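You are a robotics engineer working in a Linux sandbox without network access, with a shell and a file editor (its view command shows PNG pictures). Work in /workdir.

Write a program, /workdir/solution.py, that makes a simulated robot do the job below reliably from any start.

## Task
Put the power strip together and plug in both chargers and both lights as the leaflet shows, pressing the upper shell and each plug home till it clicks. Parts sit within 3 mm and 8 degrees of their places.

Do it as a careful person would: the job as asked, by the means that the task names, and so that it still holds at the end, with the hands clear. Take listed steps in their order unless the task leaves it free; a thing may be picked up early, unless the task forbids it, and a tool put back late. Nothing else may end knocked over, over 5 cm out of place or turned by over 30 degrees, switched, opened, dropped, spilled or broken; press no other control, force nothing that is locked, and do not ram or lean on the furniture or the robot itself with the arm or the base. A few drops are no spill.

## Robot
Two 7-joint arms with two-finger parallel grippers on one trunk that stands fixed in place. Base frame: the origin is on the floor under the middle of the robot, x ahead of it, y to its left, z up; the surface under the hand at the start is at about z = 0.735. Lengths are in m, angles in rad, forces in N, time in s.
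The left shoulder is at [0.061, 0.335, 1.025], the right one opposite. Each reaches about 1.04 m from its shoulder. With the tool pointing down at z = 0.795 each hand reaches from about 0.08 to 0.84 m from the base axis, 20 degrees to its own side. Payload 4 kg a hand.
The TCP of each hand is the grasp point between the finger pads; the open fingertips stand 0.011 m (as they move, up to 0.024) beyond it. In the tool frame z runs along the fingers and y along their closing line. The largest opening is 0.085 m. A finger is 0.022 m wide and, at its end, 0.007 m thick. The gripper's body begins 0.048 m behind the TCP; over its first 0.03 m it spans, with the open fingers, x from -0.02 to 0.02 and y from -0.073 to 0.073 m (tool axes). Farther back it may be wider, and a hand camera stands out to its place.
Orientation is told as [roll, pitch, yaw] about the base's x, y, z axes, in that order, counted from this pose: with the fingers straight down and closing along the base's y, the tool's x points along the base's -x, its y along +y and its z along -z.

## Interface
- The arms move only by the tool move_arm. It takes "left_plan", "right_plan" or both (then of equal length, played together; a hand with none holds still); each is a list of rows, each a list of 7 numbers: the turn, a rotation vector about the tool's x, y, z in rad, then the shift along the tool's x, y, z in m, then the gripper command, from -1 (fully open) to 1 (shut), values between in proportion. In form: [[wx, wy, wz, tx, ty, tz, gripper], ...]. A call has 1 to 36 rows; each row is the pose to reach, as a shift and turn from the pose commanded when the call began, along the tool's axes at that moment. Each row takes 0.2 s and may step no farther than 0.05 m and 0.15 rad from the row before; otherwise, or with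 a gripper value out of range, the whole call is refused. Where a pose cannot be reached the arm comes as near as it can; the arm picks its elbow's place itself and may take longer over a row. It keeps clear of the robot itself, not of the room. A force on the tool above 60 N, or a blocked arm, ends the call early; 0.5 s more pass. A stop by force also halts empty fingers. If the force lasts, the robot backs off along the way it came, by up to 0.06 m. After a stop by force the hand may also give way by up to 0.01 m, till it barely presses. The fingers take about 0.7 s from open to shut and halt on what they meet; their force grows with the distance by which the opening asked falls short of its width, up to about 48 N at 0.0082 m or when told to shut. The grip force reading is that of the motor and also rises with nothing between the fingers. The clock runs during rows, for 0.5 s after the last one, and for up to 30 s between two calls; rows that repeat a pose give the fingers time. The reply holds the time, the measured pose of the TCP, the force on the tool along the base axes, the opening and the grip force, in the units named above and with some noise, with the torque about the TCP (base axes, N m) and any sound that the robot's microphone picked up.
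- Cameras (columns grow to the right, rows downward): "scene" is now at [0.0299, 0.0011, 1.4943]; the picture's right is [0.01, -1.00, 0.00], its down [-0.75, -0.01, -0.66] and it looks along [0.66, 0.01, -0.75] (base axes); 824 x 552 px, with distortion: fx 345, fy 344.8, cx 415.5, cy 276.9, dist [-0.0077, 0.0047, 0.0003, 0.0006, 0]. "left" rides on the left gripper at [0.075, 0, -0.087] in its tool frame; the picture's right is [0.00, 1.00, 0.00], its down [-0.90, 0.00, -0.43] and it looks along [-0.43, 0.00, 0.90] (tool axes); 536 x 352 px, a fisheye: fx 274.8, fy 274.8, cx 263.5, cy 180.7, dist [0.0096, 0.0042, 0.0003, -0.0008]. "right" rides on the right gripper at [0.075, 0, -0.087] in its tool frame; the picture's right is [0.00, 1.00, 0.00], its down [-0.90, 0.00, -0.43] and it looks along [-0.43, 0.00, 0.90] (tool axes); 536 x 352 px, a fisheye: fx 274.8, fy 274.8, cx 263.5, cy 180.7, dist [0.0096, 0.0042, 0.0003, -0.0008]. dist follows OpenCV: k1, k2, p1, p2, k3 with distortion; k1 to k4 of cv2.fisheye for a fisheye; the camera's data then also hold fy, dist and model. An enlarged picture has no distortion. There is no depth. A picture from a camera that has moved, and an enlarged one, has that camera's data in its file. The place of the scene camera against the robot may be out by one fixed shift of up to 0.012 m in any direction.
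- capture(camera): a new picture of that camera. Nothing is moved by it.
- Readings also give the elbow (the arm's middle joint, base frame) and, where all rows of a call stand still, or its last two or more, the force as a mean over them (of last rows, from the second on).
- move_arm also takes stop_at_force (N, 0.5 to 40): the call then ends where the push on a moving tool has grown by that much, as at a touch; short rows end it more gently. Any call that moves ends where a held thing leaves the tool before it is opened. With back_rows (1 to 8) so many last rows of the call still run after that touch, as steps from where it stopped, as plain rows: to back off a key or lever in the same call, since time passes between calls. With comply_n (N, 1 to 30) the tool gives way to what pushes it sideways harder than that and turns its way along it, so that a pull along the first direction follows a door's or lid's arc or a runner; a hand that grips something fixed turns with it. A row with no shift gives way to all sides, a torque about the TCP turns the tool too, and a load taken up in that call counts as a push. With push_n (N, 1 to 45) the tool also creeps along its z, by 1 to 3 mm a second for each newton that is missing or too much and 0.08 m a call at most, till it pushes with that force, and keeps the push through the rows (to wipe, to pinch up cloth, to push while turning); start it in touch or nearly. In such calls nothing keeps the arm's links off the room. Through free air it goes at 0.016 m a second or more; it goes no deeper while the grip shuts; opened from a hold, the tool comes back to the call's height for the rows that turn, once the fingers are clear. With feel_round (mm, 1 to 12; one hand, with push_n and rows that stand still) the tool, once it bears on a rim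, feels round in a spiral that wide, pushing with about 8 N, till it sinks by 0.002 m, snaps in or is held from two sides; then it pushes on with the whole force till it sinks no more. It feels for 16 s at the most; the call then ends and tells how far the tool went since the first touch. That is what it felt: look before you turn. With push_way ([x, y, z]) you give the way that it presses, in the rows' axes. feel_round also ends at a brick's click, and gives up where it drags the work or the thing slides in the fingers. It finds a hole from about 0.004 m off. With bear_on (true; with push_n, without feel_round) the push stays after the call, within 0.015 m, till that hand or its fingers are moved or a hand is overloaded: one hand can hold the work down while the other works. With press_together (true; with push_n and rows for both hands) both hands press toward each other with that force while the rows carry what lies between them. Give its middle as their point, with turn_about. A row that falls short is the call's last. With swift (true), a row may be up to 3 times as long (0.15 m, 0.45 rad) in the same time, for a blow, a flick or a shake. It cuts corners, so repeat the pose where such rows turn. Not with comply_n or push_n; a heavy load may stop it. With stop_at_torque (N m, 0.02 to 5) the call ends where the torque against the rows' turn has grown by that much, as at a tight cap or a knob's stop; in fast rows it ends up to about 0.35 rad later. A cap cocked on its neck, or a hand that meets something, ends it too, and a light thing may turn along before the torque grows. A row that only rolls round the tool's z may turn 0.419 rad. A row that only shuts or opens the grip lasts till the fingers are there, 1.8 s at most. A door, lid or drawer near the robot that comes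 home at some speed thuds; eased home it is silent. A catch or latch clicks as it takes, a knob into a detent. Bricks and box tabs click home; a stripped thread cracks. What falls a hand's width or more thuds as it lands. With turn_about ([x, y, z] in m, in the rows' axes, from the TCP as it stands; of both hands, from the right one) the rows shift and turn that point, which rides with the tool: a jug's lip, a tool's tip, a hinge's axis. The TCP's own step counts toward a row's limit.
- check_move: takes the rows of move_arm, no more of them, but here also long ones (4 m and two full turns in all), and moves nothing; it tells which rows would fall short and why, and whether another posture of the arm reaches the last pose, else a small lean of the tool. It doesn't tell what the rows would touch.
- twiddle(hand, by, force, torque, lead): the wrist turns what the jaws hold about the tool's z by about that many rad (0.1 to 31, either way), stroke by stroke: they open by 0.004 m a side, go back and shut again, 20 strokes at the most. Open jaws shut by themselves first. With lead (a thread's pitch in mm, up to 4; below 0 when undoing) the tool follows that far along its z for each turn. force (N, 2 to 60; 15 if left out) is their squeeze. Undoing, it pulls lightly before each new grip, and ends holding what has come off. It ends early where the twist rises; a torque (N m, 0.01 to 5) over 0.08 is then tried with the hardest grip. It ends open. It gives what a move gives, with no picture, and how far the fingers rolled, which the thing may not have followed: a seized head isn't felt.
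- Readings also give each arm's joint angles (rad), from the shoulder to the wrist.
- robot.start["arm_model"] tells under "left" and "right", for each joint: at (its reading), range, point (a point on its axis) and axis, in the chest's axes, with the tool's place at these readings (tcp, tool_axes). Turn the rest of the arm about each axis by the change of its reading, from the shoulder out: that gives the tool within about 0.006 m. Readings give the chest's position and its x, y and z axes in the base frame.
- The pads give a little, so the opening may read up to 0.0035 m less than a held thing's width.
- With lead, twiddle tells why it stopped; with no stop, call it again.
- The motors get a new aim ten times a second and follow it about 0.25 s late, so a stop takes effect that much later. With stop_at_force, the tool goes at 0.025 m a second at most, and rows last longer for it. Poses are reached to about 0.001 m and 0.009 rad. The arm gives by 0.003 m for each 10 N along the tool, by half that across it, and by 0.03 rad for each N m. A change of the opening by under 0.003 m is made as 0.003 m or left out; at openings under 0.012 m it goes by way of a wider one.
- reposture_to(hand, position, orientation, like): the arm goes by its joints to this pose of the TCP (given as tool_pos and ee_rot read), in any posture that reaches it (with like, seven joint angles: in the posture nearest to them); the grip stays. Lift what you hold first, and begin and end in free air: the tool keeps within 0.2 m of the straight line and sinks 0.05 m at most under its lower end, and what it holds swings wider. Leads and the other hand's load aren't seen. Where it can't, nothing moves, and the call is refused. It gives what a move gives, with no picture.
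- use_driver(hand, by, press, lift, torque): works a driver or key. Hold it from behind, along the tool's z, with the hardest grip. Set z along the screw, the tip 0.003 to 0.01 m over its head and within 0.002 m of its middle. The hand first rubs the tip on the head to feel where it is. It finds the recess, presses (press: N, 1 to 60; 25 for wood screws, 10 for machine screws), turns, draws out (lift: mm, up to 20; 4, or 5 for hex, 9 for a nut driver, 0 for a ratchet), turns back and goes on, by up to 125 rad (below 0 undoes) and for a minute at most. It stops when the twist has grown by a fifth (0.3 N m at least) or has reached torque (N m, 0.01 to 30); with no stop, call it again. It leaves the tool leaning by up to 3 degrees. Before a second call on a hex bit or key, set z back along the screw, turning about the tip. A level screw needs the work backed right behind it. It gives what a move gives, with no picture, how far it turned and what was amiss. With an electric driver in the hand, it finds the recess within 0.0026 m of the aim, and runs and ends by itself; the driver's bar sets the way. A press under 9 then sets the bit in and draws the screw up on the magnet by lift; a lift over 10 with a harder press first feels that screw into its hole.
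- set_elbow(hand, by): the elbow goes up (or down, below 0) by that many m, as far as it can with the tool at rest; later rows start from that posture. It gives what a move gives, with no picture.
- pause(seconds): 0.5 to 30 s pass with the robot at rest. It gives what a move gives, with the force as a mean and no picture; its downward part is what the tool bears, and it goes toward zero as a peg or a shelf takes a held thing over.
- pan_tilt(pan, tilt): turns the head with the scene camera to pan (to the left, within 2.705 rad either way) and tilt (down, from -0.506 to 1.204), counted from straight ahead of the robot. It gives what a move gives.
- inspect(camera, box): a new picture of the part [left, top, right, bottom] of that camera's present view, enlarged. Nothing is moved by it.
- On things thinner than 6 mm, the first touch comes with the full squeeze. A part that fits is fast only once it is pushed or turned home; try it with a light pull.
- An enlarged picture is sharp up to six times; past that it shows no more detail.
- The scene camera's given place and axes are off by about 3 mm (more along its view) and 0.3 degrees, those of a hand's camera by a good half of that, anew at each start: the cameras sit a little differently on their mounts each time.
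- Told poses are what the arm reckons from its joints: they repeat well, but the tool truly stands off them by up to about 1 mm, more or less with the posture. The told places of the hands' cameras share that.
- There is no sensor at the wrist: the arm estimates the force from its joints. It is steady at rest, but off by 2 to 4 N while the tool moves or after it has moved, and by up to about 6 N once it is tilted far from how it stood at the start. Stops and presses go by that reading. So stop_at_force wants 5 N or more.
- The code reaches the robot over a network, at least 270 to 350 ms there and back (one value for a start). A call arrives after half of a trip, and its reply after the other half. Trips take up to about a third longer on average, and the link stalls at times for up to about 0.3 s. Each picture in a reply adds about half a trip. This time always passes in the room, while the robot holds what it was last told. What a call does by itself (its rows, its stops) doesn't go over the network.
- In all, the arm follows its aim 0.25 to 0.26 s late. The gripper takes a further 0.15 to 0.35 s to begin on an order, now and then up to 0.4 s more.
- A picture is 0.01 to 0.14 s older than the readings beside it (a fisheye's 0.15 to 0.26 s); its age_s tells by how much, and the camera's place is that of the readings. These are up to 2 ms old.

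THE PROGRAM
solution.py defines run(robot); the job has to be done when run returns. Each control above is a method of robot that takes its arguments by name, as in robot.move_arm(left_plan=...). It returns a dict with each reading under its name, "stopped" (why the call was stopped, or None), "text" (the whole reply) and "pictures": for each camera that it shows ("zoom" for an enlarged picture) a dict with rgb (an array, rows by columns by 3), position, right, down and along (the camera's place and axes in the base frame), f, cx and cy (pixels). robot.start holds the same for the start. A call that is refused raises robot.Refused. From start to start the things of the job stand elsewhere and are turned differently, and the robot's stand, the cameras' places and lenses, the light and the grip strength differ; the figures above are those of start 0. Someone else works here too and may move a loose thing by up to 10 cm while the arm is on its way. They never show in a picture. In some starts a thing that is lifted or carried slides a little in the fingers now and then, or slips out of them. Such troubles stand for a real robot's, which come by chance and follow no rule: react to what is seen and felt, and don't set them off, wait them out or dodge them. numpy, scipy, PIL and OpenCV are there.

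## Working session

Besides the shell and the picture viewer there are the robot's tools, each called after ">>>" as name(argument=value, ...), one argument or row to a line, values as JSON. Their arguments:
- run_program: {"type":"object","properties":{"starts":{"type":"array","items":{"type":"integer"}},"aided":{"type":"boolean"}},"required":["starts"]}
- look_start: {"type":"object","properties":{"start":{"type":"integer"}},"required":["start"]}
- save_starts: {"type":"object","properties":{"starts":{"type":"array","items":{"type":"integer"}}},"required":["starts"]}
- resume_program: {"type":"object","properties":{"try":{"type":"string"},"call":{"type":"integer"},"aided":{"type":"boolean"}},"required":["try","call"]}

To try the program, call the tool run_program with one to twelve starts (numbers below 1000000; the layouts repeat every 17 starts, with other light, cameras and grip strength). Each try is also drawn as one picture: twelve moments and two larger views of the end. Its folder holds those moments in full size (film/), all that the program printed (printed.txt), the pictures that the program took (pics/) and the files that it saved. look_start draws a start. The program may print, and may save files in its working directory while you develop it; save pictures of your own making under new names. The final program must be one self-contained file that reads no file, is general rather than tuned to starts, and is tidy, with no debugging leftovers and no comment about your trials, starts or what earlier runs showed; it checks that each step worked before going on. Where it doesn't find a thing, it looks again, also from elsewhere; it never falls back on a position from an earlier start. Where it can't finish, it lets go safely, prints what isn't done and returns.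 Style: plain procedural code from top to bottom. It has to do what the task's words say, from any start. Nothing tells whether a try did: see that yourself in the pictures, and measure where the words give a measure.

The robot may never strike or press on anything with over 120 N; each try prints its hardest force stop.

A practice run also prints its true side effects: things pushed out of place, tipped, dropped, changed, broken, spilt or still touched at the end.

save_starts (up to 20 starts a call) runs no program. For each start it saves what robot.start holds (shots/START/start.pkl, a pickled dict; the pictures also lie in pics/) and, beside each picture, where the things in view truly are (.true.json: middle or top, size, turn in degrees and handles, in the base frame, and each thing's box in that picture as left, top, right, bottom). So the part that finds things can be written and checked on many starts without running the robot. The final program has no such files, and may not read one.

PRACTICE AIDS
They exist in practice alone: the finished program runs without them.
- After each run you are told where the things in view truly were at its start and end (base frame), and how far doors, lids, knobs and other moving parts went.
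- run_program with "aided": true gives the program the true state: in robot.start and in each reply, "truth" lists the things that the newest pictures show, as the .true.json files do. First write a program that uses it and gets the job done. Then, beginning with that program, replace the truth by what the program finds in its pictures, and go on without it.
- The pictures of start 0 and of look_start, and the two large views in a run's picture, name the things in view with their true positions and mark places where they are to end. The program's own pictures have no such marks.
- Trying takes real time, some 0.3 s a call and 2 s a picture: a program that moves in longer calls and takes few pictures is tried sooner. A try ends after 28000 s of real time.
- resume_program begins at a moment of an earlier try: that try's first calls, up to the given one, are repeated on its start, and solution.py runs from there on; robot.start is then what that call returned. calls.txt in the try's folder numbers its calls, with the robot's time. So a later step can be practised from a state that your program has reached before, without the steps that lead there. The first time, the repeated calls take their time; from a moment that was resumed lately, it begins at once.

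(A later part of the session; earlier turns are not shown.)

```bash
cd /workdir && cat src/c_fit.py src/d_arm.py
```

```text
# ---------------------------------------------------------------------------
# Colours and pictures.
# ---------------------------------------------------------------------------

# Each colour: a tolerance and a chain of points in the plane of log(red / green) and log(blue / green).
PALETTE = {
    "blue": (0.05, [(-0.32, 0.33), (-0.22, 0.28), (-0.15, 0.27)]),
    "grey": (0.05, [(-0.03, 0.18), (0.03, 0.08), (0.08, -0.02), (0.01, 0.0)]),
    "wood": (0.05, [(0.21, -0.17), (0.14, -0.22), (0.26, -0.29), (0.33, -0.38)]),
    "teal": (0.10, [(-1.25, 0.1), (-0.85, 0.14), (-0.5, 0.08), (-0.33, 0.04)]),
    "green": (0.09, [(-0.2, -0.15), (-0.33, -0.2), (-0.6, -0.2), (-0.65, -0.45), (-0.3, -0.4)]),
    "pink": (0.06, [(0.19, 0.08), (0.27, 0.12), (0.5, 0.19), (0.58, 0.24), (0.55, 0.08)]),
    "purple": (0.10, [(0.3, 0.45), (0.4, 0.58), (0.45, 0.75)]),
    "red": (0.15, [(0.9, -0.03), (1.3, -0.08), (1.7, -0.1)]),
    "yellow": (0.07, [(0.15, -0.6), (0.2, -0.9), (0.22, -1.35)]),
    "orange": (0.06, [(0.3, -0.58), (0.48, -0.85), (0.56, -1.05), (0.63, -0.7), (0.48, -0.36)]),
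    "steel": (0.3, [(-0.1, 0.2), (0.3, -0.3)]),
    "brass": (0.12, [(-0.15, -0.1), (-0.05, -0.45), (0.2, -0.65), (0.3, -1.1), (0.6, -0.8)]),
}
COLOURS = list(PALETTE)
BOARD_COLOUR = np.array([0.77, 1.0, 1.365])
GLARE = 235.0
EDGE_STRENGTH = 4.0
CHANCE_SCORE = np.array([0.08, 0.2, 0.12])


def colour_table():
    grid = np.stack(np.meshgrid(*[np.arange(-200, 200) / 100] * 2, indexing="ij"), -1)
    layers = []
    for tolerance, chain in PALETTE.values():
        least = np.inf
        for a, b in zip(np.array(chain[:-1]), np.array(chain[1:])):
            share = np.clip((grid - a) @ (b - a) / ((b - a) @ (b - a)), 0, 1)
            least = np.minimum(least, np.linalg.norm(grid - a - share[..., None] * (b - a), axis=-1))
        layers.append(1 / (1 + (least / (1.4 * tolerance)) ** 4))
    return np.array(layers, np.float32)


COLOUR_TABLE = colour_table()


def chroma(rgb):
    logs = np.log(rgb + 8)
    return logs[..., ::2] - logs[..., 1:2]


def likeness(rgb, colour):
    """From 0 to 1, how well pixels match a colour (a name, or numbers into COLOURS)."""
    cell = np.clip(np.rint(chroma(rgb) * 100) + 200, 0, 399).astype(int)
    return COLOUR_TABLE[COLOURS.index(colour) if isinstance(colour, str) else colour, cell[..., 0], cell[..., 1]]


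def told_pose(picture):
    turn = Rotation.from_matrix(np.array([picture["right"], picture["down"], picture["along"]]).T).as_rotvec()
    return frame(1000 * np.array(picture["position"]), turn)


def make_view(picture, mount_error=np.eye(4), cast=(1, 1, 1)):
    """An enlarged picture, ready for fitting."""
    told = told_pose(picture)
    image = cv2.GaussianBlur(np.asarray(picture["rgb"], np.float32) / np.float32(cast), (0, 0), 0.9)
    return dict(image=image, told=told, pose=told @ mount_error, f=picture["f"], hand=[],
                centre=np.array([picture["cx"], picture["cy"]]))


def project(view, points):
    """Pixels of points given in the camera's frame."""
    return points[..., :2] / np.maximum(points[..., 2:], 1.0) * view["f"] + view["centre"]


def in_picture(view, pixels, margin=4):
    return ((pixels >= margin) & (pixels < np.array(view["image"].shape[1::-1]) - 1 - margin)).all(-1)


# ---------------------------------------------------------------------------
# Fitting shapes to the edges in pictures.
# ---------------------------------------------------------------------------

def shape_lines(body, pose, view):
    """Rows of: start, end, a point on the material's side, colour, kind of edge and owning solid."""
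    eye, rows = inv(pose)[:3, 3], []

    def add(starts, ends, inner, colour, kind, owner):
        rows.append(np.hstack([starts, ends, np.broadcast_to(inner, starts.shape),
                               np.tile((COLOURS.index(colour), kind, owner), (len(starts), 1))]))

    for index, solid in enumerate(body["solids"]):
        if not solid["colour"]:
            continue
        pixels = project(view, apply(pose, solid["skin"])).astype(np.float32)
        rim = solid["skin"][cv2.convexHull(pixels, returnPoints=False)[:, 0]]
        add(rim, np.roll(rim, 1, 0), solid["middle"], solid["colour"],
            CREASE if solid["colour"] == "steel" else BORDER, index)
        if not solid["radius"] and not solid["round"]:
            facing = np.sign(eye - solid["middle"]) * (np.abs(eye - solid["middle"]) > 1.05 * solid["half"] + 4)
            for axis in np.eye(3):
                if np.count_nonzero(facing * (1 - axis)) == 2:
                    ends = solid["middle"] + solid["half"] * (facing * (1 - axis) + [[-1], [1]] * axis)
                    add(ends[:1], ends[1:], solid["middle"], solid["colour"], CREASE, index)
    for points, colour in body["holes"]:
        add(points, np.roll(points, 1, 0), 1.2 * points - 0.2 * points.mean(0), colour, HOLE, -1)
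    return np.vstack(rows)


def outline(body, pose, view, covers=(), spacing=5):
    """Points along the shape's visible edges, with their pixels, outward normals, colours and kinds.

    The pose of the shape, and of the things that may cover it, is given in the camera's frame.
    """
    lines = shape_lines(body, pose, view)
    ends = project(view, apply(pose, lines[:, :6].reshape(-1, 2, 3)))
    lengths = np.clip(np.linalg.norm(ends[:, 1] - ends[:, 0], axis=1), 1e-6, 3000)
    run = np.cumsum(lengths)
    marks = np.arange(spacing / 2, run[-1], spacing)
    which = np.searchsorted(run, marks)
    lines, share = lines[which], (run[which] - marks) / lengths[which]
    points = lines[:, :3] + share[:, None] * (lines[:, 3:6] - lines[:, :3])
    seen = apply(pose, points)
    pixels = project(view, seen)
    normals = unit(ends[which, 1] - ends[which, 0])[:, ::-1] * (1, -1)
    normals *= np.sign(((pixels - project(view, apply(pose, lines[:, 6:9]))) * normals).sum(1))[:, None]
    colours, kinds, owners = lines[:, 9:].T.astype(int)
    keep = (seen[:, 2] > 20) & in_picture(view, pixels) & ~hidden_by(body, pose, np.zeros(3), seen, owners)
    for cover, cover_pose, grow in covers:
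        keep &= ~hidden_by(cover, cover_pose, np.zeros(3), seen, grow=grow)
    for index, solid in enumerate(body["solids"]):
        if solid["colour"]:
            alike = (kinds == BORDER) & (owners != index) & (colours == COLOURS.index(solid["colour"]))
            if alike.any():
                kinds[alike & hidden_by(dict(solids=[solid]), pose, np.zeros(3), 3 * seen)] = CREASE
    scale = view["f"] / np.median(seen[keep, 2]) if keep.any() else 1.0
    return dict(points=points[keep], pixels=pixels[keep], normals=normals[keep], colours=colours[keep],
                kinds=kinds[keep], scale=scale, view=view)


def rarity(normals):
    """Weights that let the few points on a long thing's ends count beside the many on its sides."""
    some = normals[::1 + len(normals) // 300]
    weights = np.maximum(((normals @ some.T) ** 4).mean(1, keepdims=True), 0.03) ** -0.7
    return weights / weights.mean()


def edges_near(marks, reach):
    """Offsets along the normals, and scores, of the likeliest edges within so many pixels of an outline."""
    steps = np.arange(-reach - 4, reach + 5, dtype=np.float32)
    normals, profile = marks["normals"], 0
    for aside in (-2, 0, 2):
        grid = (marks["pixels"] + aside * normals[:, ::-1] * (1, -1))[:, None] + steps[:, None] * normals[:, None]
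        profile = profile + cv2.remap(marks["view"]["image"], grid.astype(np.float32), None, cv2.INTER_LINEAR,
                                      borderMode=cv2.BORDER_REPLICATE) / 3
    level = 16 * np.sqrt(profile + 8)
    slope = np.linalg.norm(level[:, 4:-2] - level[:, 2:-4], axis=2)
    before, here, after = slope[:, :-2], slope[:, 1:-1], slope[:, 2:]
    offsets = steps[4:-4] + 0.5 * (before - after) / np.minimum(before - 2 * here + after, -1e-6)
    scores = np.where((here >= before) & (here > after) & (here > EDGE_STRENGTH), here / (here + 3 * EDGE_STRENGTH), 0)
    alike = likeness(profile, marks["colours"][:, None])
    inside, outside = np.maximum(alike[:, :-8], alike[:, 2:-6]), np.minimum(alike[:, 8:], alike[:, 6:-2])
    darker = level[:, 1:-7].sum(2) > level[:, 7:-1].sum(2)
    kinds = marks["kinds"][:, None]
    scores = scores * (0.1 + 0.9 * inside) * np.select(
        [kinds == BORDER, kinds == CREASE], [1 - 0.6 * outside, 0.15 + 0.6 * outside], 0.2 + 0.8 * darker)
    best = np.argsort(-scores, axis=1)[:, :4]
    scores = np.take_along_axis(scores, best, 1)
    return np.where(scores > 0, np.take_along_axis(offsets, best, 1), 1e3), scores


def fit_edges(body, views, place, spread, covers=None, reaches=(4, 1.5, 0.8), spacing=5):
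    """Finds the numbers x for which the shape, at place(x, view) in the camera's frame, lies on the edges.

    spread tells how far each number may be from zero beforehand. Returns x, the mean edge score along
    the visible outline, and the length of outline that the pictures bear out less the length they belie.
    """
    spread = np.array(spread, float)
    x = np.zeros(len(spread))
    for reach in reaches:
        slopes, offsets, scores, scales, chances = [], [], [], [], []
        for view in views:
            marks = outline(body, place(x, view), view, covers(view) if covers else (), spacing)
            if len(marks["points"]) < 5:
                continue
            shifted = [project(view, apply(place(x + 1e-3 * step, view), marks["points"])) for step in np.eye(len(x))]
            slopes.append((((np.array(shifted) - marks["pixels"]) * marks["normals"]).sum(2) / 1e-3).T)
            found = edges_near(marks, int(max(3, reach * marks["scale"])))
            shares = rarity(marks["normals"])
            offsets.append(found[0])
            scores.append(shares * found[1])
            scales.append(np.full(shares.shape, marks["scale"]))
            chances.append(shares * CHANCE_SCORE[marks["kinds"], None])
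        if not slopes:
            return x, 0.0, 0.0
        slopes, offsets, scores, scales, chances = map(np.vstack, (slopes, offsets, scores, scales, chances))
        step = search_step(slopes / scales, offsets / scales, scores, spread, x, reach) if reach > 1.9 else 0 * x
        for width in (0.25, 0.2, 0.15, 0.15):
            misses = offsets - (slopes @ step)[:, None]
            weights = scores * np.exp(-0.5 * (misses / np.maximum(width * min(reach, 3) * scales, 1.0)) ** 2)
            choice = weights.argmax(1)[:, None]
            offset, weight = np.take_along_axis(offsets, choice, 1), np.take_along_axis(weights, choice, 1)
            trust = weight / (1.5 + 0.2 * scales) ** 2
            normal = slopes.T @ (slopes * trust) + np.diag(spread ** -2)
            step = np.linalg.solve(normal, (slopes.T @ (trust * offset))[:, 0] - x / spread ** 2)
        x = x + step
    return x, weight.mean(), ((weight - chances) * spacing / scales).sum()


def search_step(slopes, offsets, scores, spread, x, reach):
    """A random search for the step that brings most of the outline near good edges."""
    dice = np.random.default_rng(0)
    some = dice.permutation(len(slopes))[:250]
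    slopes, offsets, scores = slopes[some], offsets[some], scores[some]
    scatter = np.linalg.inv(slopes.T @ slopes / len(slopes) / (0.35 * reach) ** 2 + np.diag(spread ** -2))
    root, kept = np.linalg.cholesky(scatter), np.zeros((1, len(x)))
    for count, size, width in ((600, 1.0, 0.2), (300, 0.4, 0.15), (300, 0.2, 0.1)):
        steps = kept[dice.integers(len(kept), size=count)] + size * dice.normal(size=(count, len(x))) @ root.T
        steps = np.vstack([kept, steps])
        misses = (offsets - (steps @ slopes.T)[..., None]) / (width * reach)
        worth = (scores / (1 + misses ** 2)).max(2).mean(1) - 0.002 * (((x + steps) / spread) ** 2).sum(1)
        kept = steps[np.argsort(-worth)[:10]]
    return kept[0]


# ---------------------------------------------------------------------------
# Moving the arms and taking pictures.
# ---------------------------------------------------------------------------

HANDS = ("left", "right")
SIDE = {"left": 1, "right": -1}
OTHER = {"left": "right", "right": "left"}
FINGERS_DOWN = frame(turn=(0, np.pi, 0))
FULL_OPENING = 85.0
WRIST_LENGTH = 309.5
ARM_REACH = 731.0


class Trouble(Exception):
    """A step that didn't work as meant."""


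def note_readings(world, reply):
    for hand in HANDS:
        arm = world[hand]
        if hand + "_tool_pos" in reply:
            turn = Rotation.from_euler("xyz", reply[hand + "_ee_rot"]).as_rotvec()
            arm["pose"] = frame(1000 * np.array(reply[hand + "_tool_pos"]), turn) @ FINGERS_DOWN
            arm["force"] = np.array(reply[hand + "_wrist_force"])
            arm["width"] = 1000 * reply[hand + "_grip_width"]
            arm["elbow"] = 1000 * np.array(reply[hand + "_elbow"])
    world["clicks"] += len(re.findall("heard:.*(click|snap)", reply["text"]))


def tool_pose(position, yaw, lean=(0, 0, 0)):
    """Fingers down, turned by yaw about the vertical, then leant by a level rotation vector."""
    return frame(position, lean) @ frame(turn=(0, 0, yaw)) @ FINGERS_DOWN


def wrist_turn(world, hand, pose):
    """How far the wrist is wound from its stop (0 to a full turn), and the distance from shoulder to wrist."""
    forearm = apply(pose, (0, 0, -WRIST_LENGTH)) - world[hand]["shoulder"]
    local = pose[:3, :3].T @ forearm
    return (SIDE[hand] * np.arctan2(-local[1], -local[0]) + 0.5) % (2 * np.pi) - 0.5, np.linalg.norm(forearm)


def pose_numbers(world, hand, pose):
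    """Position, yaw and lean of a tool pose, with the yaw counted the way the wrist can wind."""
    axis = np.cross(-EZ, pose[:3, 2])
    lean = unit(axis) * np.arctan2(np.linalg.norm(axis), -pose[2, 2])
    upright = frame(turn=-lean) @ pose
    yaw = np.arctan2(-upright[1, 0], -upright[0, 0])
    wound = SIDE[hand] * wrist_turn(world, hand, pose)[0]
    return np.r_[pose[:3, 3], wound + wrap(yaw - wound), lean]


def poses_between(world, hand, start, end, step):
    """Evenly spaced poses, at most a step apart; a radian of turn counts as 330 mm."""
    a, b = pose_numbers(world, hand, start), pose_numbers(world, hand, end)
    turn = np.abs(b - a)[3] + np.linalg.norm((b - a)[4:])
    count = max(1, int(np.ceil(max(np.linalg.norm((b - a)[:3]), 330 * turn) / step)))
    return [tool_pose(n[:3], n[3], n[4:]) for n in np.linspace(a, b, count + 1)[1:]]


def rows_for(start, poses, opening):
    steps = [inv(start) @ pose for pose in poses]
    grip = float(np.clip(1 - 2 * opening / FULL_OPENING, -1, 1))
    return [[*map(float, turn_of(step)), *map(float, step[:3, 3] / 1000), grip] for step in steps]


def lose_load(arm):
    thing, arm["load"] = arm["load"], None
    thing.update(pose=None, last=arm["pose"] @ inv(arm["grasp"]), fallen=True)
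    return thing


def follow(world, hand, poses, opening=None, touching=False, **options):
    """Takes the tool through the poses, one row each. Returns why it stopped, if it did.

    Rows count from the commanded pose, which the robot doesn't tell; it is tracked here as the aim.
    In free air the measured pose corrects the aim; while touching it doesn't, since the arm gives.
    """
    arm = world[hand]
    arm["opening"] = arm["opening"] if opening is None else opening
    for first in range(0, len(poses), 36):
        part = poses[first:first + 36]
        reply = world["robot"].move_arm(**{hand + "_plan": rows_for(arm["aim"], part, arm["opening"])}, **options)
        note_readings(world, reply)
        gap, twist = off_by(arm["pose"], part[-1])
        if reply["stopped"] and not touching:
            arm["aim"] = arm["pose"]
        elif reply["stopped"]:
            way = unit(part[-1][:3, 3] - arm["aim"][:3, 3])
            arm["aim"] = moved(part[-1], way * (way @ (arm["pose"] - part[-1])[:3, 3]))
        elif touching:
            arm["aim"] = part[-1]
        else:
            share = 1.0 if gap > 2.5 or twist > 0.025 else 0.25
            miss = inv(part[-1]) @ arm["pose"]
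            arm["aim"] = part[-1] @ frame(share * miss[:3, 3], share * turn_of(miss))
        if reply["stopped"] and "left the tool" in reply["stopped"] and arm["load"]:
            raise Trouble(f"the {lose_load(arm)['kind']} slipped out of the fingers")
        if reply["stopped"]:
            return reply["stopped"]
    return None


def move(world, hand, goal, step=46.0, opening=None, settle=0, **options):
    poses = poses_between(world, hand, world[hand]["aim"], goal, step)
    return follow(world, hand, poses + [goal] * settle, opening, **options)


def off_by(pose, goal):
    return np.linalg.norm(pose[:3, 3] - goal[:3, 3]), np.linalg.norm(turn_of(inv(pose) @ goal))


def enlarge(world, camera, points, margin=0.0):
    """An enlarged picture of the part of a camera's view that holds the points."""
    lens = world[camera]["lens"]
    told = world[camera]["pose"] @ world[camera]["mount"]
    seen = apply(inv(told), points)
    seen = (seen[:, None] + margin * SIGNS[::2, [0, 1]] @ np.eye(3)[:2]).reshape(-1, 3)
    outward = np.hypot(seen[:, 0], seen[:, 1]) + 1e-9
    angle = np.arctan2(outward, seen[:, 2])
    radius = angle if lens["model"] == "fisheye" else np.tan(np.minimum(angle, 1.4))
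    pixels = lens["f"] * seen[:, :2] * (radius / outward)[:, None] + (lens["cx"], lens["cy"])
    size = np.array(lens["size"])
    low = np.clip(pixels.min(0), 0, size - 40)
    high = np.clip(pixels.max(0), low + 40, size)
    reply = world["robot"].inspect(camera=camera, box=[int(n) for n in (*low, *high)])
    view = make_view(reply["pictures"]["zoom"], world[camera]["mount_error"], world[camera]["cast"])
    if camera in HANDS:
        view["hand"] = [(hand_cover(world[camera]["width"]), world[camera]["pose"])]
    return view


def new_world(robot):
    start = robot.start
    things = [dict(kind=kind, goal=goal, pose=None, done=False, flat=False, fallen=False,
                   views=[], grips=[], missed=[], stagings=0, presses=0, tries=0) for kind, goal in STEPS]
    world = dict(robot=robot, clicks=0, strip=None, leaflet=None, ready=False, things=things)
    for camera in (*HANDS, "scene"):
        picture = start["pictures"][camera]
        lens = dict({key: picture[key] for key in ("model", "f", "cx", "cy")}, size=picture["rgb"].shape[1::-1])
        world[camera] = dict(lens=lens, pose=np.eye(4), mount_error=np.eye(4), cast=np.ones(3))
    note_readings(world, start)
    for camera in (*HANDS, "scene"):
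        world[camera]["mount"] = inv(world[camera]["pose"]) @ told_pose(start["pictures"][camera])
    for hand in HANDS:
        shoulder = start["arm_model"][hand]["point"][1] @ np.array(start["chest axes"]) + start["chest position"]
        world[hand].update(shoulder=1000 * shoulder, opening=FULL_OPENING, aim=world[hand]["pose"], load=None)
    return world
```

```bash
cd /workdir && cat src/e_find.py
```

```text
# ---------------------------------------------------------------------------
# Finding things. A thing is a dict with its kind, its goal, its pose (None while unknown) and its last known pose,
# the close pictures that show it as it lies now, and whether it is done, lies flat, or has fallen and may lie any way.
# ---------------------------------------------------------------------------

RESTS = [frame(turn=turn) for turn in ((0, 0, 0), (0, QUARTER, 0), (QUARTER, 0, 0), (np.pi, 0, 0))]


def body_of(thing):
    return KINDS[thing["kind"]]["body"]


def centre_of(thing):
    return apply(thing["pose"], body_of(thing)["middle"])


def is_done(world, kind):
    return any(thing["done"] for thing in world["things"] if thing["kind"] == kind)


def left_to_do(world):
    return [thing for thing in world["things"] if not thing["done"]]


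def scenery(world, *without):
    """Shapes and poses of all that is known to stand on the table."""
    return [(JIG, world["strip"]), (LEAFLET, world["leaflet"])] + [
        (body_of(thing), thing["pose"]) for thing in world["things"]
        if thing["pose"] is not None and not any(thing is other for other in without)]


def nudged(pose, x, about):
    """A pose after a small shift and a turn in hundredths of a radian."""
    return moved(pose, x[:3], np.array(x[3:6]) / 100, about)


def covers_in(view, others):
    back = inv(view["pose"])
    return [(body, back @ pose, 0.5) for body, pose in others + view["hand"]]


def near_things(others, body, pose, reach=60):
    skin = apply(pose, body["skin"][::max(1, len(body["skin"]) // 60)])
    return [(other, place) for other, place in others if distance_to(other, place, skin).min() < reach]


def fit_pose(body, pose, views, spread, others=(), reaches=(4, 1.5, 0.8), axes=np.eye(4), about=None):
    """Lays a shape on its edges. spread holds the shifts and turns (0.01 rad) allowed, along the given axes."""
    others = near_things(others, body, pose)
    local, pivot = inv(axes) @ pose, apply(inv(axes), apply(pose, body["middle"]) if about is None else about)
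    x, score, support = fit_edges(body, views, lambda x, view: inv(view["pose"]) @ axes @ nudged(local, x, pivot),
                                  spread, lambda view: covers_in(view, others), reaches)
    return axes @ nudged(local, x, pivot), score, support


def paint(canvas, body, pose, view, corner=(0, 0), scale=1.0, value=None):
    """Draws a shape's solids from far to near, with their colours' numbers from 1 or with one value."""
    pose = inv(view["pose"]) @ pose
    solids = sorted(body["solids"], key=lambda solid: -np.linalg.norm(apply(pose, solid["middle"])))
    if value is None:
        patches = [(solid["skin"], COLOURS.index(solid["colour"]) + 1) for solid in solids if solid["colour"]]
        patches += [(line, 0) for line, _ in body["holes"] if inv(pose)[2, 3] > line[0, 2]]
    else:
        patches = [(solid["skin"], value) for solid in solids]
    for points, number in patches:
        seen = apply(pose, points)
        if seen[:, 2].max() > 20:
            pixels = np.clip(((project(view, seen) - corner + 0.5) * scale - 0.5) * 8, -3e5, 3e5)
            cv2.fillConvexPoly(canvas, cv2.convexHull(pixels.astype(np.int32)), number, shift=3)
    return canvas


def colours_of(body):
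    return {solid["colour"] for solid in body["solids"]} - {None, "steel"}


def evidence(view, body, others, scale):
    """For each colour of a shape, a reduced picture of how much each pixel speaks for it (-0.5 to 0.5).

    Pixels that show another known thing, in that thing's colours, speak against it; those of the hand don't count.
    """
    image = cv2.resize(view["image"], None, fx=scale, fy=scale, interpolation=cv2.INTER_AREA)
    likenesses = {colour: likeness(image, colour) for colour in COLOURS}
    covered, explained, unseen = (np.zeros(image.shape[:2], np.uint8) for _ in range(3))
    for other, pose in others:
        patch = paint(np.zeros_like(covered), other, pose, view, scale=scale, value=1)
        own = np.max([likenesses[colour] for colour in colours_of(other) | {"grey"}], 0)
        covered |= patch * (other is not JIG)
        explained |= patch * ((own > 0.1) | (other is LEAFLET))
    for other, pose in view["hand"]:
        paint(unseen, other, pose, view, scale=scale, value=1)
    layers = {}
    for colour in colours_of(body):
        layer = likenesses[colour] - 0.5
        layer = np.where(image.max(2) < GLARE, layer, np.maximum(layer, -0.05))
        layers[COLOURS.index(colour) + 1] = np.select(
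            [unseen > 0, explained | covered * (layer < 0) > 0], [0, np.minimum(layer, -0.1) / 2], layer).astype(np.float32)
    return layers


def colour_match(body, pose, view, others):
    """How well the visible pixels of a shape have its colours, from -1 to 1."""
    scale = 0.35
    image = cv2.resize(view["image"], None, fx=scale, fy=scale, interpolation=cv2.INTER_AREA)
    numbers = paint(np.zeros(image.shape[:2], np.uint8), body, pose, view, scale=scale)
    inside = in_picture(view, project(view, apply(inv(view["pose"]) @ pose, body["skin"])), -8).mean()
    whole = np.count_nonzero(numbers) * (1.0 if inside > 0.9 else 3.0)
    eye, middle = view["pose"][:3, 3], apply(pose, body["middle"])
    in_front = [(other, place) for other, place in others if other is not JIG
                and np.linalg.norm(place[:3, 3] - eye) < np.linalg.norm(pose[:3, 3] - eye)
                and apply(place, other["skin"])[:, 2].max() > middle[2]]
    for other, place in view["hand"] + in_front:
        paint(numbers, other, place, view, scale=scale, value=0)
    shown = (numbers > 0) & ((image.max(2) < GLARE) | (numbers == COLOURS.index("grey") + 1))
    return (2 * likeness(image[shown], numbers[shown] - 1) - 1).sum() / max(shown.sum(), 0.4 * whole, 20)


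def on_level(view, pixels, height):
    """Where the rays through pixels meet a level plane."""
    rays = np.c_[(np.atleast_2d(pixels) - view["centre"]) / view["f"], np.ones(len(np.atleast_2d(pixels)))]
    rays, eye = rays @ view["pose"][:3, :3].T, view["pose"][:3, 3]
    return eye + rays * (height - eye[2]) / np.minimum(rays[:, 2:], -1e-3)


def over_strip(world, point):
    return (np.abs(apply(inv(world["strip"]), point)[:2]) < (135, 27)).all()


def support_height(world, point):
    """The height of the table, the board or the strip as far as it is built, under a point."""
    if over_strip(world, point):
        return world["strip"][2, 3] + (STRIP_TOP if is_done(world, "upper shell") else 12.0)
    x, y, _ = apply(inv(world["strip"]), point)
    on_board = distance_to(BOARD, np.eye(4), (x, y, -1)) < 0
    return world["strip"][2, 3] - (0.0 if on_board else BOARD_THICKNESS)


def levels_under(world, view, pixel):
    """The heights of what a thing that shows at a pixel may lie on."""
    return {support_height(world, on_level(view, pixel, world["strip"][2, 3] + rise)[0]) for rise in (5, 20, 45)}


def attitudes(body, tumbled):
    """The ways in which a shape may lie: on one of its sides or, after a fall, also aslant."""
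    size = np.linalg.norm(body["skin"] - body["middle"], axis=1).max()
    rests = RESTS
    if tumbled:
        pitches = np.arange(-3, 4) * (np.pi / 7 if size < 50 else 5 / size)
        rolls = np.arange(7 if body["even"] else 12) * np.pi / 6
        rests = [frame(turn=pitch * EY) @ frame(turn=roll * EX) for pitch in pitches for roll in rolls]
    for rest in rests:
        rise = np.ptp(apply(rest, body["skin"])[:, 2]) / 2
        span = np.pi if body["even"] and abs(rest[2, 2]) > 0.999 else 2 * np.pi
        if rise < 42:
            for yaw in np.arange(0, span, span / np.ceil(span * size / (10 if tumbled else 6))):
                yield frame(rise * EZ, yaw * EZ) @ rest @ frame(-body["middle"])


def blobs(world, view, mask, scale, near, reach):
    """The middles and boxes of the largest patches in a reduced mask that lie on the table near a point."""
    spots = on_level(view, (np.c_[columns, rows] + 0.5) / scale - 0.5, near[2])
    on_table = distance_to(TABLE_TOP, world["strip"], spots) < 0
    mask[rows, columns] = on_table & (np.linalg.norm(spots - near, axis=1) < reach)
    _, _, boxes, centres = cv2.connectedComponentsWithStats(mask)
    per_mm = scale * view["f"] / np.linalg.norm(near - view["pose"][:3, 3])
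    least = max(0.15 * boxes[1:, 4].max(initial=0), 30 * per_mm ** 2)
    return [((centres[blob] + 0.5) / scale - 0.5, boxes[blob, :4])
            for blob in 1 + np.argsort(-boxes[1:, 4])[:5] if boxes[blob, 4] >= least]


def guesses(world, kind, view, others, near, radius, tumbled):
    """Likely resting poses of a kind of part in a picture, from its colours alone; the best first."""
    body = KINDS[kind]["body"]
    size = np.linalg.norm(body["skin"] - body["middle"], axis=1).max()
    per_mm = view["f"] / np.linalg.norm(near - view["pose"][:3, 3])
    scale = min(1.0, (0.9 if size < 100 else 0.5) / per_mm)
    layers = evidence(view, body, others, scale)
    if tumbled and np.ptp(body["skin"], axis=0).min() < 5:
        layers = {number: cv2.dilate(layer, np.ones((5, 5))) for number, layer in layers.items()}
    telling = np.max(list(layers.values()), 0) if tumbled else layers[COLOURS.index(KINDS[kind]["colour"]) + 1]
    mask = cv2.morphologyEx(np.uint8(telling > 0), cv2.MORPH_OPEN, np.ones((3, 3)))
    pad = int(2.6 * size * per_mm * scale)
    layers = {number: np.pad(layer, pad, constant_values=-0.1) for number, layer in layers.items()}
    found, poses = [], list(attitudes(body, tumbled))
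    spots = [(pixel, box, level) for pixel, box in blobs(world, view, mask, scale, near, radius + size)
             for level in levels_under(world, view, pixel)]
    for (pixel, box, level), pose in itertools.product(spots, poses):
        rise = apply(pose, body["middle"])[2]
        pose = moved(pose, on_level(view, pixel, level + rise)[0] - rise * EZ)
        pixels = project(view, apply(inv(view["pose"]) @ pose, body["skin"]))
        corner = pixels.min(0) - 2 / scale
        extent = np.minimum(np.ptp(pixels, axis=0) * scale + 5, pad).astype(int)
        stamp = paint(np.zeros(extent[::-1], np.uint8), body, pose, view, corner, scale)
        low, high = box[:2] + pad - extent * 3 // 4, box[:2] + box[2:] + pad + extent * 3 // 4 + 1
        window = np.s_[low[1]:high[1], low[0]:high[0]]
        votes = sum(cv2.matchTemplate(layer[window], (stamp == colour).astype(np.float32), cv2.TM_CCORR)
                    for colour, layer in layers.items())
        _, best, _, place = cv2.minMaxLoc(votes)
        shift = (place + low - pad) / scale - corner
        found.append((best, moved(pose, np.diff(on_level(view, [pixel, pixel + shift], level + rise), axis=0)[0])))
    return [pose for best, pose in sorted(found, key=lambda item: -item[0]) if best > 0]


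def alike(body, a, b, gap=10.0, twist=0.45):
    """Whether a shape looks nearly the same in two poses."""
    twists = [off_by(a @ frame(turn=(0, 0, yaw)), b)[1] for yaw in (0, np.pi * body["even"])]
    return np.linalg.norm(apply(a, body["middle"]) - apply(b, body["middle"])) < gap and min(twists) < twist


def judge(thing, pose, views, others, spread, reaches=(4, 1.5, 0.8)):
    """The fitted pose, its merit (about 1 if true, under 0.5 if false) and the weight of its evidence.

    Upright poses weigh more, unless the thing has fallen and is seen from close by.
    """
    pose, edges, support = fit_pose(body_of(thing), pose, views, spread, others, reaches)
    colours = max(0.0, 0.2 + 0.8 * np.mean([colour_match(body_of(thing), pose, view, others) for view in views]))
    upright = 0.03 if thing["fallen"] and views[0]["hand"] else 0.3
    return pose, np.sqrt(2.2 * edges * colours), support * colours * (1 + upright * pose[2, 2])


def judge_both_ways(thing, pose, views, others, spread, reaches):
    """The better of a pose and the same turned head over heels, which may differ by no more than the pins."""
    middle = body_of(thing)["solids"][0]["middle"]
    first = judge(thing, pose, views, others, spread, reaches)
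    second = judge(thing, first[0] @ frame(middle, (np.pi, 0, 0)) @ frame(-middle), views, others, spread, reaches)
    return second if second[2] > 1.1 * max(first[2], 0) else first


def times_missed(thing, pose):
    """How often a close look has failed to find a thing at about this place."""
    return sum(np.linalg.norm(apply(pose, body_of(thing)["middle"]) - place) < 20 for place in thing["missed"])


def search_view(world, thing, view, near, radius):
    """The best pose of a thing within a radius of a point, its merit and the weight of its evidence."""
    body, others = body_of(thing), scenery(world, thing)
    results = [(None, 0.0, 0.0)]
    for tumbled, most in ((False, 12), (True, 24)):
        tried = []
        for guess in guesses(world, thing["kind"], view, others, near, radius, tumbled):
            if times_missed(thing, guess) < 2 and not any(alike(body, guess, pose) for pose in tried):
                tried.append(guess)
                results.append(judge(thing, guess, [view], others, (4, 4, 4, 10, 10, 10), (5, 2, 1)))
            if len(tried) == most:
                break
        best = max(results, key=lambda result: result[2])
        if best[0] is not None:
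            results.append(judge_both_ways(thing, best[0], [view], others, (4, 4, 6, 10, 10, 10), (5, 2, 1)))
        if not thing["fallen"]:
            break
    return max(results, key=lambda result: result[2])


def board_pixels(view):
    mask = cv2.morphologyEx((likeness(view["image"], "blue") > 0.3).astype(np.uint8), cv2.MORPH_OPEN, np.ones((3, 3)))
    count, labels, boxes, _ = cv2.connectedComponentsWithStats(mask)
    if count < 2:
        raise Trouble("the blue work board isn't in view")
    return np.nonzero(labels == 1 + boxes[1:, 4].argmax())


def colour_cast(view):
    """A camera's tint, from how the board looks in it."""
    colour = np.median(view["image"][board_pixels(view)], 0)
    return colour / colour[1] / BOARD_COLOUR


def find_board(view):
    """The strip's frame from a picture of the whole table, and its edge score."""
    rows, columns = board_pixels(view)
    level = TABLE_HEIGHT + BOARD_THICKNESS
    centre, sides, angle = cv2.minAreaRect(on_level(view, np.c_[columns, rows], level)[:, :2].astype(np.float32))
    yaw = np.radians(angle) + (QUARTER if sides[1] > sides[0] else 0)
    fits = [fit_pose(JIG, frame((*centre, level), (0, 0, yaw + turn)) @ frame(-BOARD["middle"] * (1, 1, 0)), [view],
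                     (8, 8, 0.1, 0.1, 0.1, 2), reaches=(15, 6, 3, 2)) for turn in (0, np.pi)]
    return max(fits, key=lambda fit: fit[1])[:2]


def find_jig(strip, view):
    """The strip's frame in a close picture, within a few centimetres of where it was thought to be."""
    fits = [fit_pose(JIG, moved(strip, (x, y, 0)), [view], (6, 6, 1e-3, 1e-3, 1e-3, 1), reaches=(8, 3, 2))
            for x, y in itertools.product(range(-30, 31, 10), repeat=2)]
    return max(fits, key=lambda fit: fit[2])[0]


def correct_camera(world, views, spread, reaches):
    """Fits the error of a camera's mount, and the strip's place, to pictures of the jig."""
    strip, others = world["strip"], scenery(world)[2:]

    def mount(x):
        return frame(x[:3], x[3:6] / 100)

    def place(x):
        return moved(strip, (x[6], x[7], 0), (0, 0, x[8] / 100))

    x, score, _ = fit_edges(JIG, views, lambda x, view: inv(view["pose"] @ mount(x)) @ place(x), spread,
                            lambda view: covers_in(view, others), reaches)
    for view in views:
        view["pose"] = view["pose"] @ mount(x)
    return mount(x), place(x), score
```

```bash
cd /workdir && cat src/f_plan.py src/g_travel.py
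```

```text
# ---------------------------------------------------------------------------
# Room for the hand: height maps of what stands on the table, one cell to the millimetre.
# ---------------------------------------------------------------------------

MAP_CORNER = np.array([200.0, -850.0])
MAP_SIZE = np.array([950, 1700])
# Grades of clearance, each as a distance aside and a distance above.
CLEARANCES = ((1, 0.7), (2, 1.5), (4, 2.5), (8, 3.5))


def height_map(world, *without):
    heights = np.full(MAP_SIZE, TABLE_HEIGHT, np.float32)
    for body, pose in [(BOARD, world["strip"])] + scenery(world, *without):
        back = inv(pose)
        ray = np.where(np.abs(back[:3, 2]) < 1e-9, 1e-9, back[:3, 2])
        for solid in body["solids"]:
            corners = apply(pose, solid["middle"] + SIGNS * solid["half"])[:, :2] - MAP_CORNER
            low, high = np.clip([corners.min(0), corners.max(0) + 1], 0, MAP_SIZE).astype(int)
            cells = np.mgrid[low[0]:high[0], low[1]:high[1], 0:1][..., 0].transpose(1, 2, 0) + (*MAP_CORNER, 0)
            starts = apply(back, cells) - solid["middle"]
            a, b = (-solid["half"] - starts) / ray, (solid["half"] - starts) / ray
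            enter, leave = np.minimum(a, b).max(-1), np.maximum(a, b).min(-1)
            window = heights[low[0]:high[0], low[1]:high[1]]
            window[:] = np.where(enter < leave, np.maximum(window, leave), window)
    return heights


def widened(heights, aside, above=0.0):
    return cv2.dilate(heights, cv2.getStructuringElement(cv2.MORPH_ELLIPSE, (2 * aside + 1,) * 2)) + above


def graded_maps(world, *without):
    heights = height_map(world, *without)
    return [widened(heights, *grade) for grade in CLEARANCES]


def map_at(grid, points):
    cells = np.clip(np.rint(points[..., :2] - MAP_CORNER).astype(int), 0, MAP_SIZE - 1)
    return grid[cells[..., 0], cells[..., 1]]


def headroom(heights, points):
    """The least height of points (along the last but one axis) over a map."""
    return (points[..., 2] - map_at(heights, points)).min(-1)


@functools.lru_cache(None)
def hand_points(opening, spread):
    fingers = surface_points(finger_solids(opening, spread), (2.8, 2.8, 5, 5, 7, 7, 9, 9))
    return np.vstack([fingers, HAND_BODY_POINTS])


def underside(points):
    """The lowest of the points over each patch of floor, leaving out those too high to meet anything."""
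    points = points[np.argsort(points[:, 2])]
    points = points[(points[:, 2] < points[0, 2] + 85) | (np.abs(points[:, :2]).max(1) > 60)]
    return points[np.unique(np.rint(points[:, :2] / 2.5) @ (1, 1000), return_index=True)[1]]


def clearance_grades(maps, turn, positions, opening, spread):
    """For a turn of the tool and each of its positions, how many grades of clearance the hand keeps."""
    points, grades = underside(hand_points(opening, spread) @ turn.T), np.zeros(len(positions), int)
    for grade, heights in enumerate(maps):
        alive = np.nonzero(grades == grade)[0]
        grades[alive] += headroom(heights, positions[alive, None] + points) > 0
    return grades


# ---------------------------------------------------------------------------
# Choosing how to grip a part so that the same grip can also put it where it is to go.
# ---------------------------------------------------------------------------

LOOK_RISE = 45.0
MOST_LEAN = np.radians(62)
UPPER_ARM, FOREARM = 420.8, 314.4
MEETING_POINT = (500, 0, 880)
PICK_SPREADS = (7.0, 3.5)
LEAST_WORTH = -8.0
GRADE_WORTH = np.array([-np.inf, -3.5, -1.5, -0.4, 0.0])


def strain(world, hand, turn, positions):
    """What it costs the arm to hold the tool at these positions or a little over them; infinite if it can't."""
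    wrists = positions - WRIST_LENGTH * turn[:, 2] - world[hand]["shoulder"]
    span = np.maximum(np.linalg.norm(wrists, axis=1), np.linalg.norm(wrists + LOOK_RISE * EZ, axis=1))
    along = unit(wrists)
    at_wrist = np.arccos(np.clip((span ** 2 + FOREARM ** 2 - UPPER_ARM ** 2) / (2 * span * FOREARM), -1, 1))
    forearms = np.cos(at_wrist)[:, None] * along - np.sin(at_wrist)[:, None] * unit(EZ - along[:, 2:] * along)
    bend = np.arccos(np.clip(forearms @ turn[:, 2], -1, 1))
    wound = wrist_turn(world, hand, axes_frame(positions.mean(0), *turn.T))[0]
    lean = np.arccos(np.clip(-turn[2, 2], -1, 1))
    cost = (np.maximum(span - 700, 0) / 20) ** 2 + (lean / 0.8) ** 2 + 4 * np.maximum(0.45 - bend, 0)
    cost += 0.1 * abs(wound - 1.5) + 3 * max(0.4 - wound, wound - 5.0, 0) + np.maximum(430 - span, 0) / 40
    return np.where((span < ARM_REACH) & (bend < 1.95) & (0.05 < wound < 5.5), cost, np.inf)


def easiest(world, poses):
    """The hand, and the one of the tool poses, that strain an arm least."""
    options = [(strain(world, hand, pose[:3, :3], pose[None, :3, 3])[0], hand, pose)
               for hand in HANDS for pose in poses]
    cost, hand, pose = min(options, key=lambda option: option[0])
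    if np.isinf(cost):
        raise Trouble("neither hand reaches there")
    return hand, pose


@functools.lru_cache(None)
def holds_of(kind, number, angle):
    """Where the tool can stand on a pair of faces with its fingers at an angle, and how well each place holds."""
    body, face = KINDS[kind]["body"], KINDS[kind]["faces"][number]
    across, first, second = np.eye(3)[(face["axis"] + np.arange(3)) % 3]
    along = np.cos(angle) * first + np.sin(angle) * second
    aside, width = np.cross(across, along), (face["high"] - face["low"]) @ across
    sizes, middle = (face["high"] - face["low"]) * (1 - across), (face["high"] + face["low"]) / 2
    steps = [((np.arange(n) + 0.5) / n - 0.5) * size for n, size in zip(np.maximum(sizes // 1.2, 1), sizes)]
    patch = middle + np.array(list(itertools.product(*steps)))
    steps = [np.linspace(-0.6, 0.6, 13) * max(size, 14) * (size > 0) if size < 100 else np.linspace(-60, 60, 11)
             for size in sizes]
    tips = middle + np.unique(list(itertools.product(*steps)), axis=0)
    depth = (tips @ along)[:, None] - patch @ along
    touch = (np.abs((tips @ aside)[:, None] - patch @ aside) < 11) & (depth > 0) & (depth < 37)
    area = touch.mean(1) * np.prod(sizes + across)
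    off = touch @ patch / np.maximum(touch.sum(1), 1)[:, None] - body["middle"]
    worth = face["worth"] + 1.5 * np.log(np.clip(area, 1, 400) / 100) - np.linalg.norm(off * (1, 1, 0.3), axis=1) / 15
    positions = apply(face["axes"], tips - fingertip(width) * along)
    turn = face["axes"][:3, :3] @ np.array([aside, across, along]).T
    local = (surface_points(body["solids"], [3.5] * 9)[None] - positions[:, None]) @ turn
    in_line = np.abs(local[..., 0]) < 12.5
    under_pad = in_line & (np.abs(local[..., 1]) > width / 2 + 0.5) & (local[..., 2] < fingertip(width) + 1.5)
    in_palm = (np.abs(local[..., 0]) < 22) & (local[..., 2] < -32)
    free = (area > face["least_area"]) & ~(under_pad | in_palm).any(1)
    return turn, positions[free], worth[free], width


def release_spread(width):
    """How far each finger opens to let go; the jaws can't stand at under 12 mm."""
    return max(3.0, (13 - width) / 2)


def can_point(turn):
    """Whether the tool's lean, and the tilt of its closing line, are within bounds."""
    return turn[2, 2] < -np.cos(MOST_LEAN) and abs(turn[2, 1]) < 0.72


def picks_for(world, kind, pose, maps):
    """All the grips with which a hand can take a part at a pose, each with the worth of its holds."""
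    picks = []
    for number, angle in itertools.product(range(len(KINDS[kind]["faces"])), np.radians(np.arange(0, 360, 5))):
        grip, holds, worth, width = holds_of(kind, number, angle)
        if not len(holds) or not can_point(pose[:3, :3] @ grip):
            continue
        starts, spreads = apply(pose, holds), np.maximum(PICK_SPREADS, release_spread(width))
        for grip in (grip, grip * (-1, -1, 1)):
            turn = pose[:3, :3] @ grip
            costs = {hand: strain(world, hand, turn, starts) for hand in HANDS}
            if np.isinf(list(costs.values())).all():
                continue
            room = np.array([GRADE_WORTH[clearance_grades(maps, turn, starts, width, spread)] - 1.2 * index
                             for index, spread in enumerate(spreads)])
            for hand in HANDS:
                total = worth + room.max(0) - costs[hand]
                good = np.isfinite(total)
                if good.any():
                    picks.append(dict(hand=hand, grip=grip, width=width, holds=holds[good], worth=total[good],
                                      pose=pose, openings=width + 2 * spreads[room.argmax(0)[good]]))
    return picks


def plans_for(world, picks, targets, maps, seated, drop=0.0):
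    """Ways to put a part at one of the targets with one of the grips that can take it, the best first."""
    plans = []
    for pick, target in itertools.product(picks, targets):
        hand, width, turn = pick["hand"], pick["width"], target[:3, :3] @ pick["grip"]
        if not can_point(turn):
            continue
        ends = apply(raised(target, drop), pick["holds"])
        total = pick["worth"] - strain(world, hand, turn, ends)
        if np.isfinite(total).any():
            total = total + 0.6 * GRADE_WORTH[clearance_grades(maps, turn, ends, width, release_spread(width))]
        best = total.argmax()
        if np.isfinite(total[best]):
            grasp = axes_frame(pick["holds"][best], *pick["grip"].T)
            winding = [wrist_turn(world, hand, place @ grasp)[0] for place in (pick["pose"], target)]
            plans.append(dict(hand=hand, grasp=grasp, width=width, opening=pick["openings"][best], target=target,
                              seated=seated, worth=total[best] - 0.2 * np.ptp(winding)))
    return sorted(plans, key=lambda plan: -plan["worth"])


def goals_of(world, thing):
    goal = world["strip"] @ frame(thing["goal"])
    return [goal, goal @ frame(turn=(0, 0, np.pi))] if KINDS[thing["kind"]]["reversible"] else [goal]


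def free_spots(world, thing, maps):
    """Places on the board with the most room around them, near the robot and the part rather than far."""
    level = world["strip"][2, 3]
    room = cv2.distanceTransform((np.abs(maps[0] - level - CLEARANCES[0][1]) < 0.5).astype(np.uint8), cv2.DIST_L2, 5)
    open_air = cv2.distanceTransform((maps[0] < level + 6).astype(np.uint8), cv2.DIST_L2, 5)
    cells = np.argwhere(room[::10, ::10] > 34) * 10
    spots = np.c_[cells + MAP_CORNER, np.full(len(cells), level)]
    worth = np.minimum(open_air[tuple(cells.T)], 75) - 0.15 * spots[:, 0] - 0.05 * np.linalg.norm(
        spots - centre_of(thing), axis=1)
    chosen = []
    for spot in spots[np.argsort(-worth)]:
        if all(np.linalg.norm(spot - other) > 70 for other in chosen):
            chosen.append(spot)
    return chosen[:4]


def seating_plans(world, thing, picks, maps):
    return plans_for(world, picks, goals_of(world, thing), maps, True, KINDS[thing["kind"]].get("drop", 0.0))


def staging_plans(world, thing, picks, maps):
    """Ways to move a part to a free spot from which it can be put in its place, the best first."""
    body, spots = body_of(thing), free_spots(world, thing, maps)
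    sides = [rest for rest in RESTS + [frame(turn=(0, -QUARTER, 0)), frame(turn=(-QUARTER, 0, 0))]
             if steady(body, rest)]
    sides.sort(key=lambda rest: -rest[2, :3] @ thing["pose"][2, :3])
    for rest, spot in itertools.product(sides[:5], spots):
        plans, rise = [], np.ptp(apply(rest, body["skin"])[:, 2]) / 2
        for yaw in np.arange(8) * np.pi / 4:
            stage = frame(spot + rise * EZ, (0, 0, yaw)) @ rest @ frame(-body["middle"])
            if headroom(maps[-1], apply(stage, surface_points(body["solids"], [5] * 9))) < -CLEARANCES[-1][1] - 1:
                continue
            there = plans_for(world, picks, [stage], maps, False)[:3]
            onward = there and seating_plans(world, thing, picks_for(world, thing["kind"], stage, maps), maps)
            if onward:
                plans += [dict(plan, worth=plan["worth"] + onward[0]["worth"]) for plan in there]
        if plans:
            return sorted(plans, key=lambda plan: -plan["worth"])
    return []


def passing_plans(world, thing, picks, maps):
    """Ways to lift a long part off its side and pass it to the other hand, which can put it in; the best first."""
    plans = []
    for hand, yaw, swap in itertools.product(HANDS, (-0.5, 0, 0.5), (0, np.pi)):
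        place = frame(MEETING_POINT, yaw * EZ) @ frame(turn=SIDE[hand] * np.pi / 4 * EX) @ frame(turn=swap * EZ)
        gives = plans_for(world, [pick for pick in picks if pick["hand"] == hand], [place], maps, False)[:6]
        takes = gives and seating_plans(
            world, thing, [pick for pick in picks_for(world, thing["kind"], place, maps) if pick["hand"] != hand], maps)
        for give, take in itertools.product(gives, takes[:10]):
            giver, taker = (apply(plan["grasp"], hand_points(round(plan["opening"]), 0.0)) for plan in (give, take))
            gap = KDTree(giver).query(taker)[0].min()
            if gap > 12:
                plans.append(dict(give, onward=take, worth=give["worth"] + take["worth"] + min(gap, 35) / 8))
    return sorted(plans, key=lambda plan: -plan["worth"])


def pushing_pose(world, heights, points, way, distance):
    """The hand, and the pose of its shut fingers, that can best push points along a level way; None if none can."""
    fingers = surface_points(finger_solids(0.0)[:2], (1.2, 1.2))
    fingers, aside = fingers[fingers[:, 2] > fingertip(0) - 16], np.cross(EZ, way)
    back = points[points @ way < (points @ way).min() + 4]
    path, options = np.arange(0, distance + 10, 3)[:, None, None] * way, []
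    for hand, quarters, lean in itertools.product(HANDS, range(4), (0, 0.3, 0.6)):
        outward = unit((back[0] - world[hand]["shoulder"]) * (1, 1, 0))
        turn = tool_pose((0, 0, 0), np.arctan2(way[1], way[0]) + quarters * QUARTER,
                         lean * np.cross(outward, EZ))[:3, :3]
        tips, low = fingers @ turn.T, underside(hand_points(0, 0.0) @ turn.T)
        for offset in range(-12, 13, 2):
            start = back.mean(0) + offset * aside - fingertip(0) * turn[:, 2]
            start -= way * (((start + tips) @ way).max() - (back @ way).min() + 4)
            start[2] -= headroom(heights, (start + low + path).reshape(-1, 3))
            gaps = KDTree((start + tips) @ np.c_[aside, EZ]).query(back @ np.c_[aside, EZ])[0]
            cost = strain(world, hand, turn, start + path[[0, -1], 0]).max() - 8 * min(0.5, (gaps < 1).mean())
            if (gaps < 1).mean() > 0.15 and np.isfinite(cost):
                options.append((cost + abs(offset) / 20, hand, axes_frame(start, *turn.T)))
    return min(options, key=lambda option: option[0])[1:] if options else None


def pushing_plan(world, thing):
    """The shortest push along one of a thing's level axes after which it can be gripped: hand, pose and shift."""
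    heights, maps, pose = height_map(world, thing), graded_maps(world, thing), thing["pose"]
    points = apply(pose, surface_points(body_of(thing)["solids"], [1.5] * 9))
    core = points[np.linalg.norm(points - centre_of(thing), axis=1) < 25]
    ways = [sign * unit(axis * (1, 1, 0)) for axis in pose[:3, :3].T if abs(axis[2]) < 0.5 for sign in (1, -1)]
    for distance, way in itertools.product(range(20, 130, 15), ways):
        free = min(headroom(heights, points + part * way) for part in range(0, distance + 10, 4))
        borne = headroom(heights, core + (distance + 10) * way) < headroom(heights, core) + 3
        if free > min(0, headroom(heights, points)) - 2.5 and borne and any(
                pick["worth"].max() > LEAST_WORTH for pick in picks_for(
                    world, thing["kind"], moved(pose, (distance - 8) * way), maps)):
            pusher = pushing_pose(world, widened(heights, 2, 1.0), points, way, distance)
            if pusher:
                return (*pusher, distance * way)
    raise Trouble(f"there is no way to grip the {thing['kind']}")


def steady(body, rest):
    """Whether a shape can stand in an attitude: low enough, and on a base that isn't narrow."""
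    points = apply(rest, body["skin"])
    base = points[points[:, 2] < points[:, 2].min() + 1.5]
    return np.ptp(base[:, :2], axis=0).min() > 0.3 * np.ptp(points[:, 2])


# ---------------------------------------------------------------------------
# Getting about.
# ---------------------------------------------------------------------------

LOOSE_HEIGHT = 45.0
TOUCH = 8.0
PARKING_YAW = 1.2
PARKING_JOINTS = [-0.45, 0.1, 0.0, 1.8, 0.0, 1.2, 2.2]


def parking_pose(hand):
    return tool_pose((380, 480 * SIDE[hand], 1000), PARKING_YAW * SIDE[hand])


def unwind(world, hand):
    """Parks an arm, from free air, in the posture that all other moves start from."""
    arm, pose = world[hand], parking_pose(hand)
    try:
        note_readings(world, world["robot"].reposture_to(
            hand=hand, position=list(pose[:3, 3] / 1000), orientation=[0, 0, PARKING_YAW * SIDE[hand]],
            like=PARKING_JOINTS))
        arm["aim"] = arm["pose"]
    except world["robot"].Refused:
        move(world, hand, pose)


def route(world, hand, start, goal, opening, load=None, grasp=None):
    """The two corners of a way up, across and down that keeps the hand and its load clear."""
    points = hand_points(round(opening), 0.0)
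    if load:
        points = np.vstack([points, apply(inv(grasp), surface_points(body_of(load)["solids"], [8] * 9))])
    heights = np.maximum(widened(height_map(world, load), 12, 10), world["strip"][2, 3] + LOOSE_HEIGHT)
    level = max(pose[2, 3] - headroom(heights, apply(pose, points))
                for pose in [start] + poses_between(world, hand, start, goal, 20))
    return [raised(pose, max(0.0, level - pose[2, 3])) for pose in (start, goal)]


def go(world, hand, goal, **options):
    """A move through free air; nothing should stop it."""
    stopped = move(world, hand, goal, **options)
    if stopped:
        raise Trouble(f"the {hand} hand was stopped: {stopped}")


def go_over(world, hand, pose):
    """Brings the tool straight over a pose, at the height where it is."""
    go(world, hand, raised(pose, world[hand]["aim"][2, 3] - pose[2, 3]), step=15.0, settle=1)


def height_over(world, hand, pose):
    return world[hand]["pose"][2, 3] - pose[2, 3]


def lower(world, hand, goal, step=5.0):
    """Goes slowly to a pose, or till the hand touches something. Returns how far it stayed above it."""
    move(world, hand, goal, step=step, touching=True, stop_at_force=TOUCH)
    return height_over(world, hand, goal)


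def travel(world, hand, goal, opening=None):
    """Takes the tool over everything to a pose, or to the lowest safe place above it."""
    arm = world[hand]
    if off_by(goal, parking_pose(hand))[0] > 1:
        park(world, OTHER[hand])
    widest = arm["width"] if arm["load"] else max(arm["width"], opening or 0)
    up, over = route(world, hand, arm["aim"], goal, widest, arm["load"], arm.get("grasp"))
    if up[2, 3] > arm["aim"][2, 3] + 2:
        go(world, hand, up, step=15.0 if arm["load"] else 30.0)
    if arm["elbow"][2] < arm["shoulder"][2]:
        note_readings(world, world["robot"].set_elbow(hand=hand, by=0.3))
    go(world, hand, over, step=32.0 if arm["load"] else 46.0, opening=opening, settle=2)
    if off_by(arm["pose"], over)[0] > 8:
        raise Trouble(f"the {hand} hand fell short")


def park(world, hand):
    if off_by(world[hand]["pose"], parking_pose(hand))[0] > 20:
        travel(world, hand, parking_pose(hand))


def in_reach(world, hand, poses):
    """Whether the robot says that the tool can go through the poses."""
    path = [world[hand]["aim"]]
    for pose in poses:
        path += poses_between(world, hand, path[-1], pose, 200)
    rows = np.array(rows_for(path[0], path[1:], world[hand]["opening"]))
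    for before, row in zip(rows, rows[1:]):
        if np.linalg.norm(row[:3] - before[:3]) > np.pi:
            row[:3] -= 2 * np.pi * unit(row[:3])
    try:
        return "fall short" not in world["robot"].check_move(**{hand + "_plan": rows.tolist()})["text"]
    except world["robot"].Refused:
        return False
```

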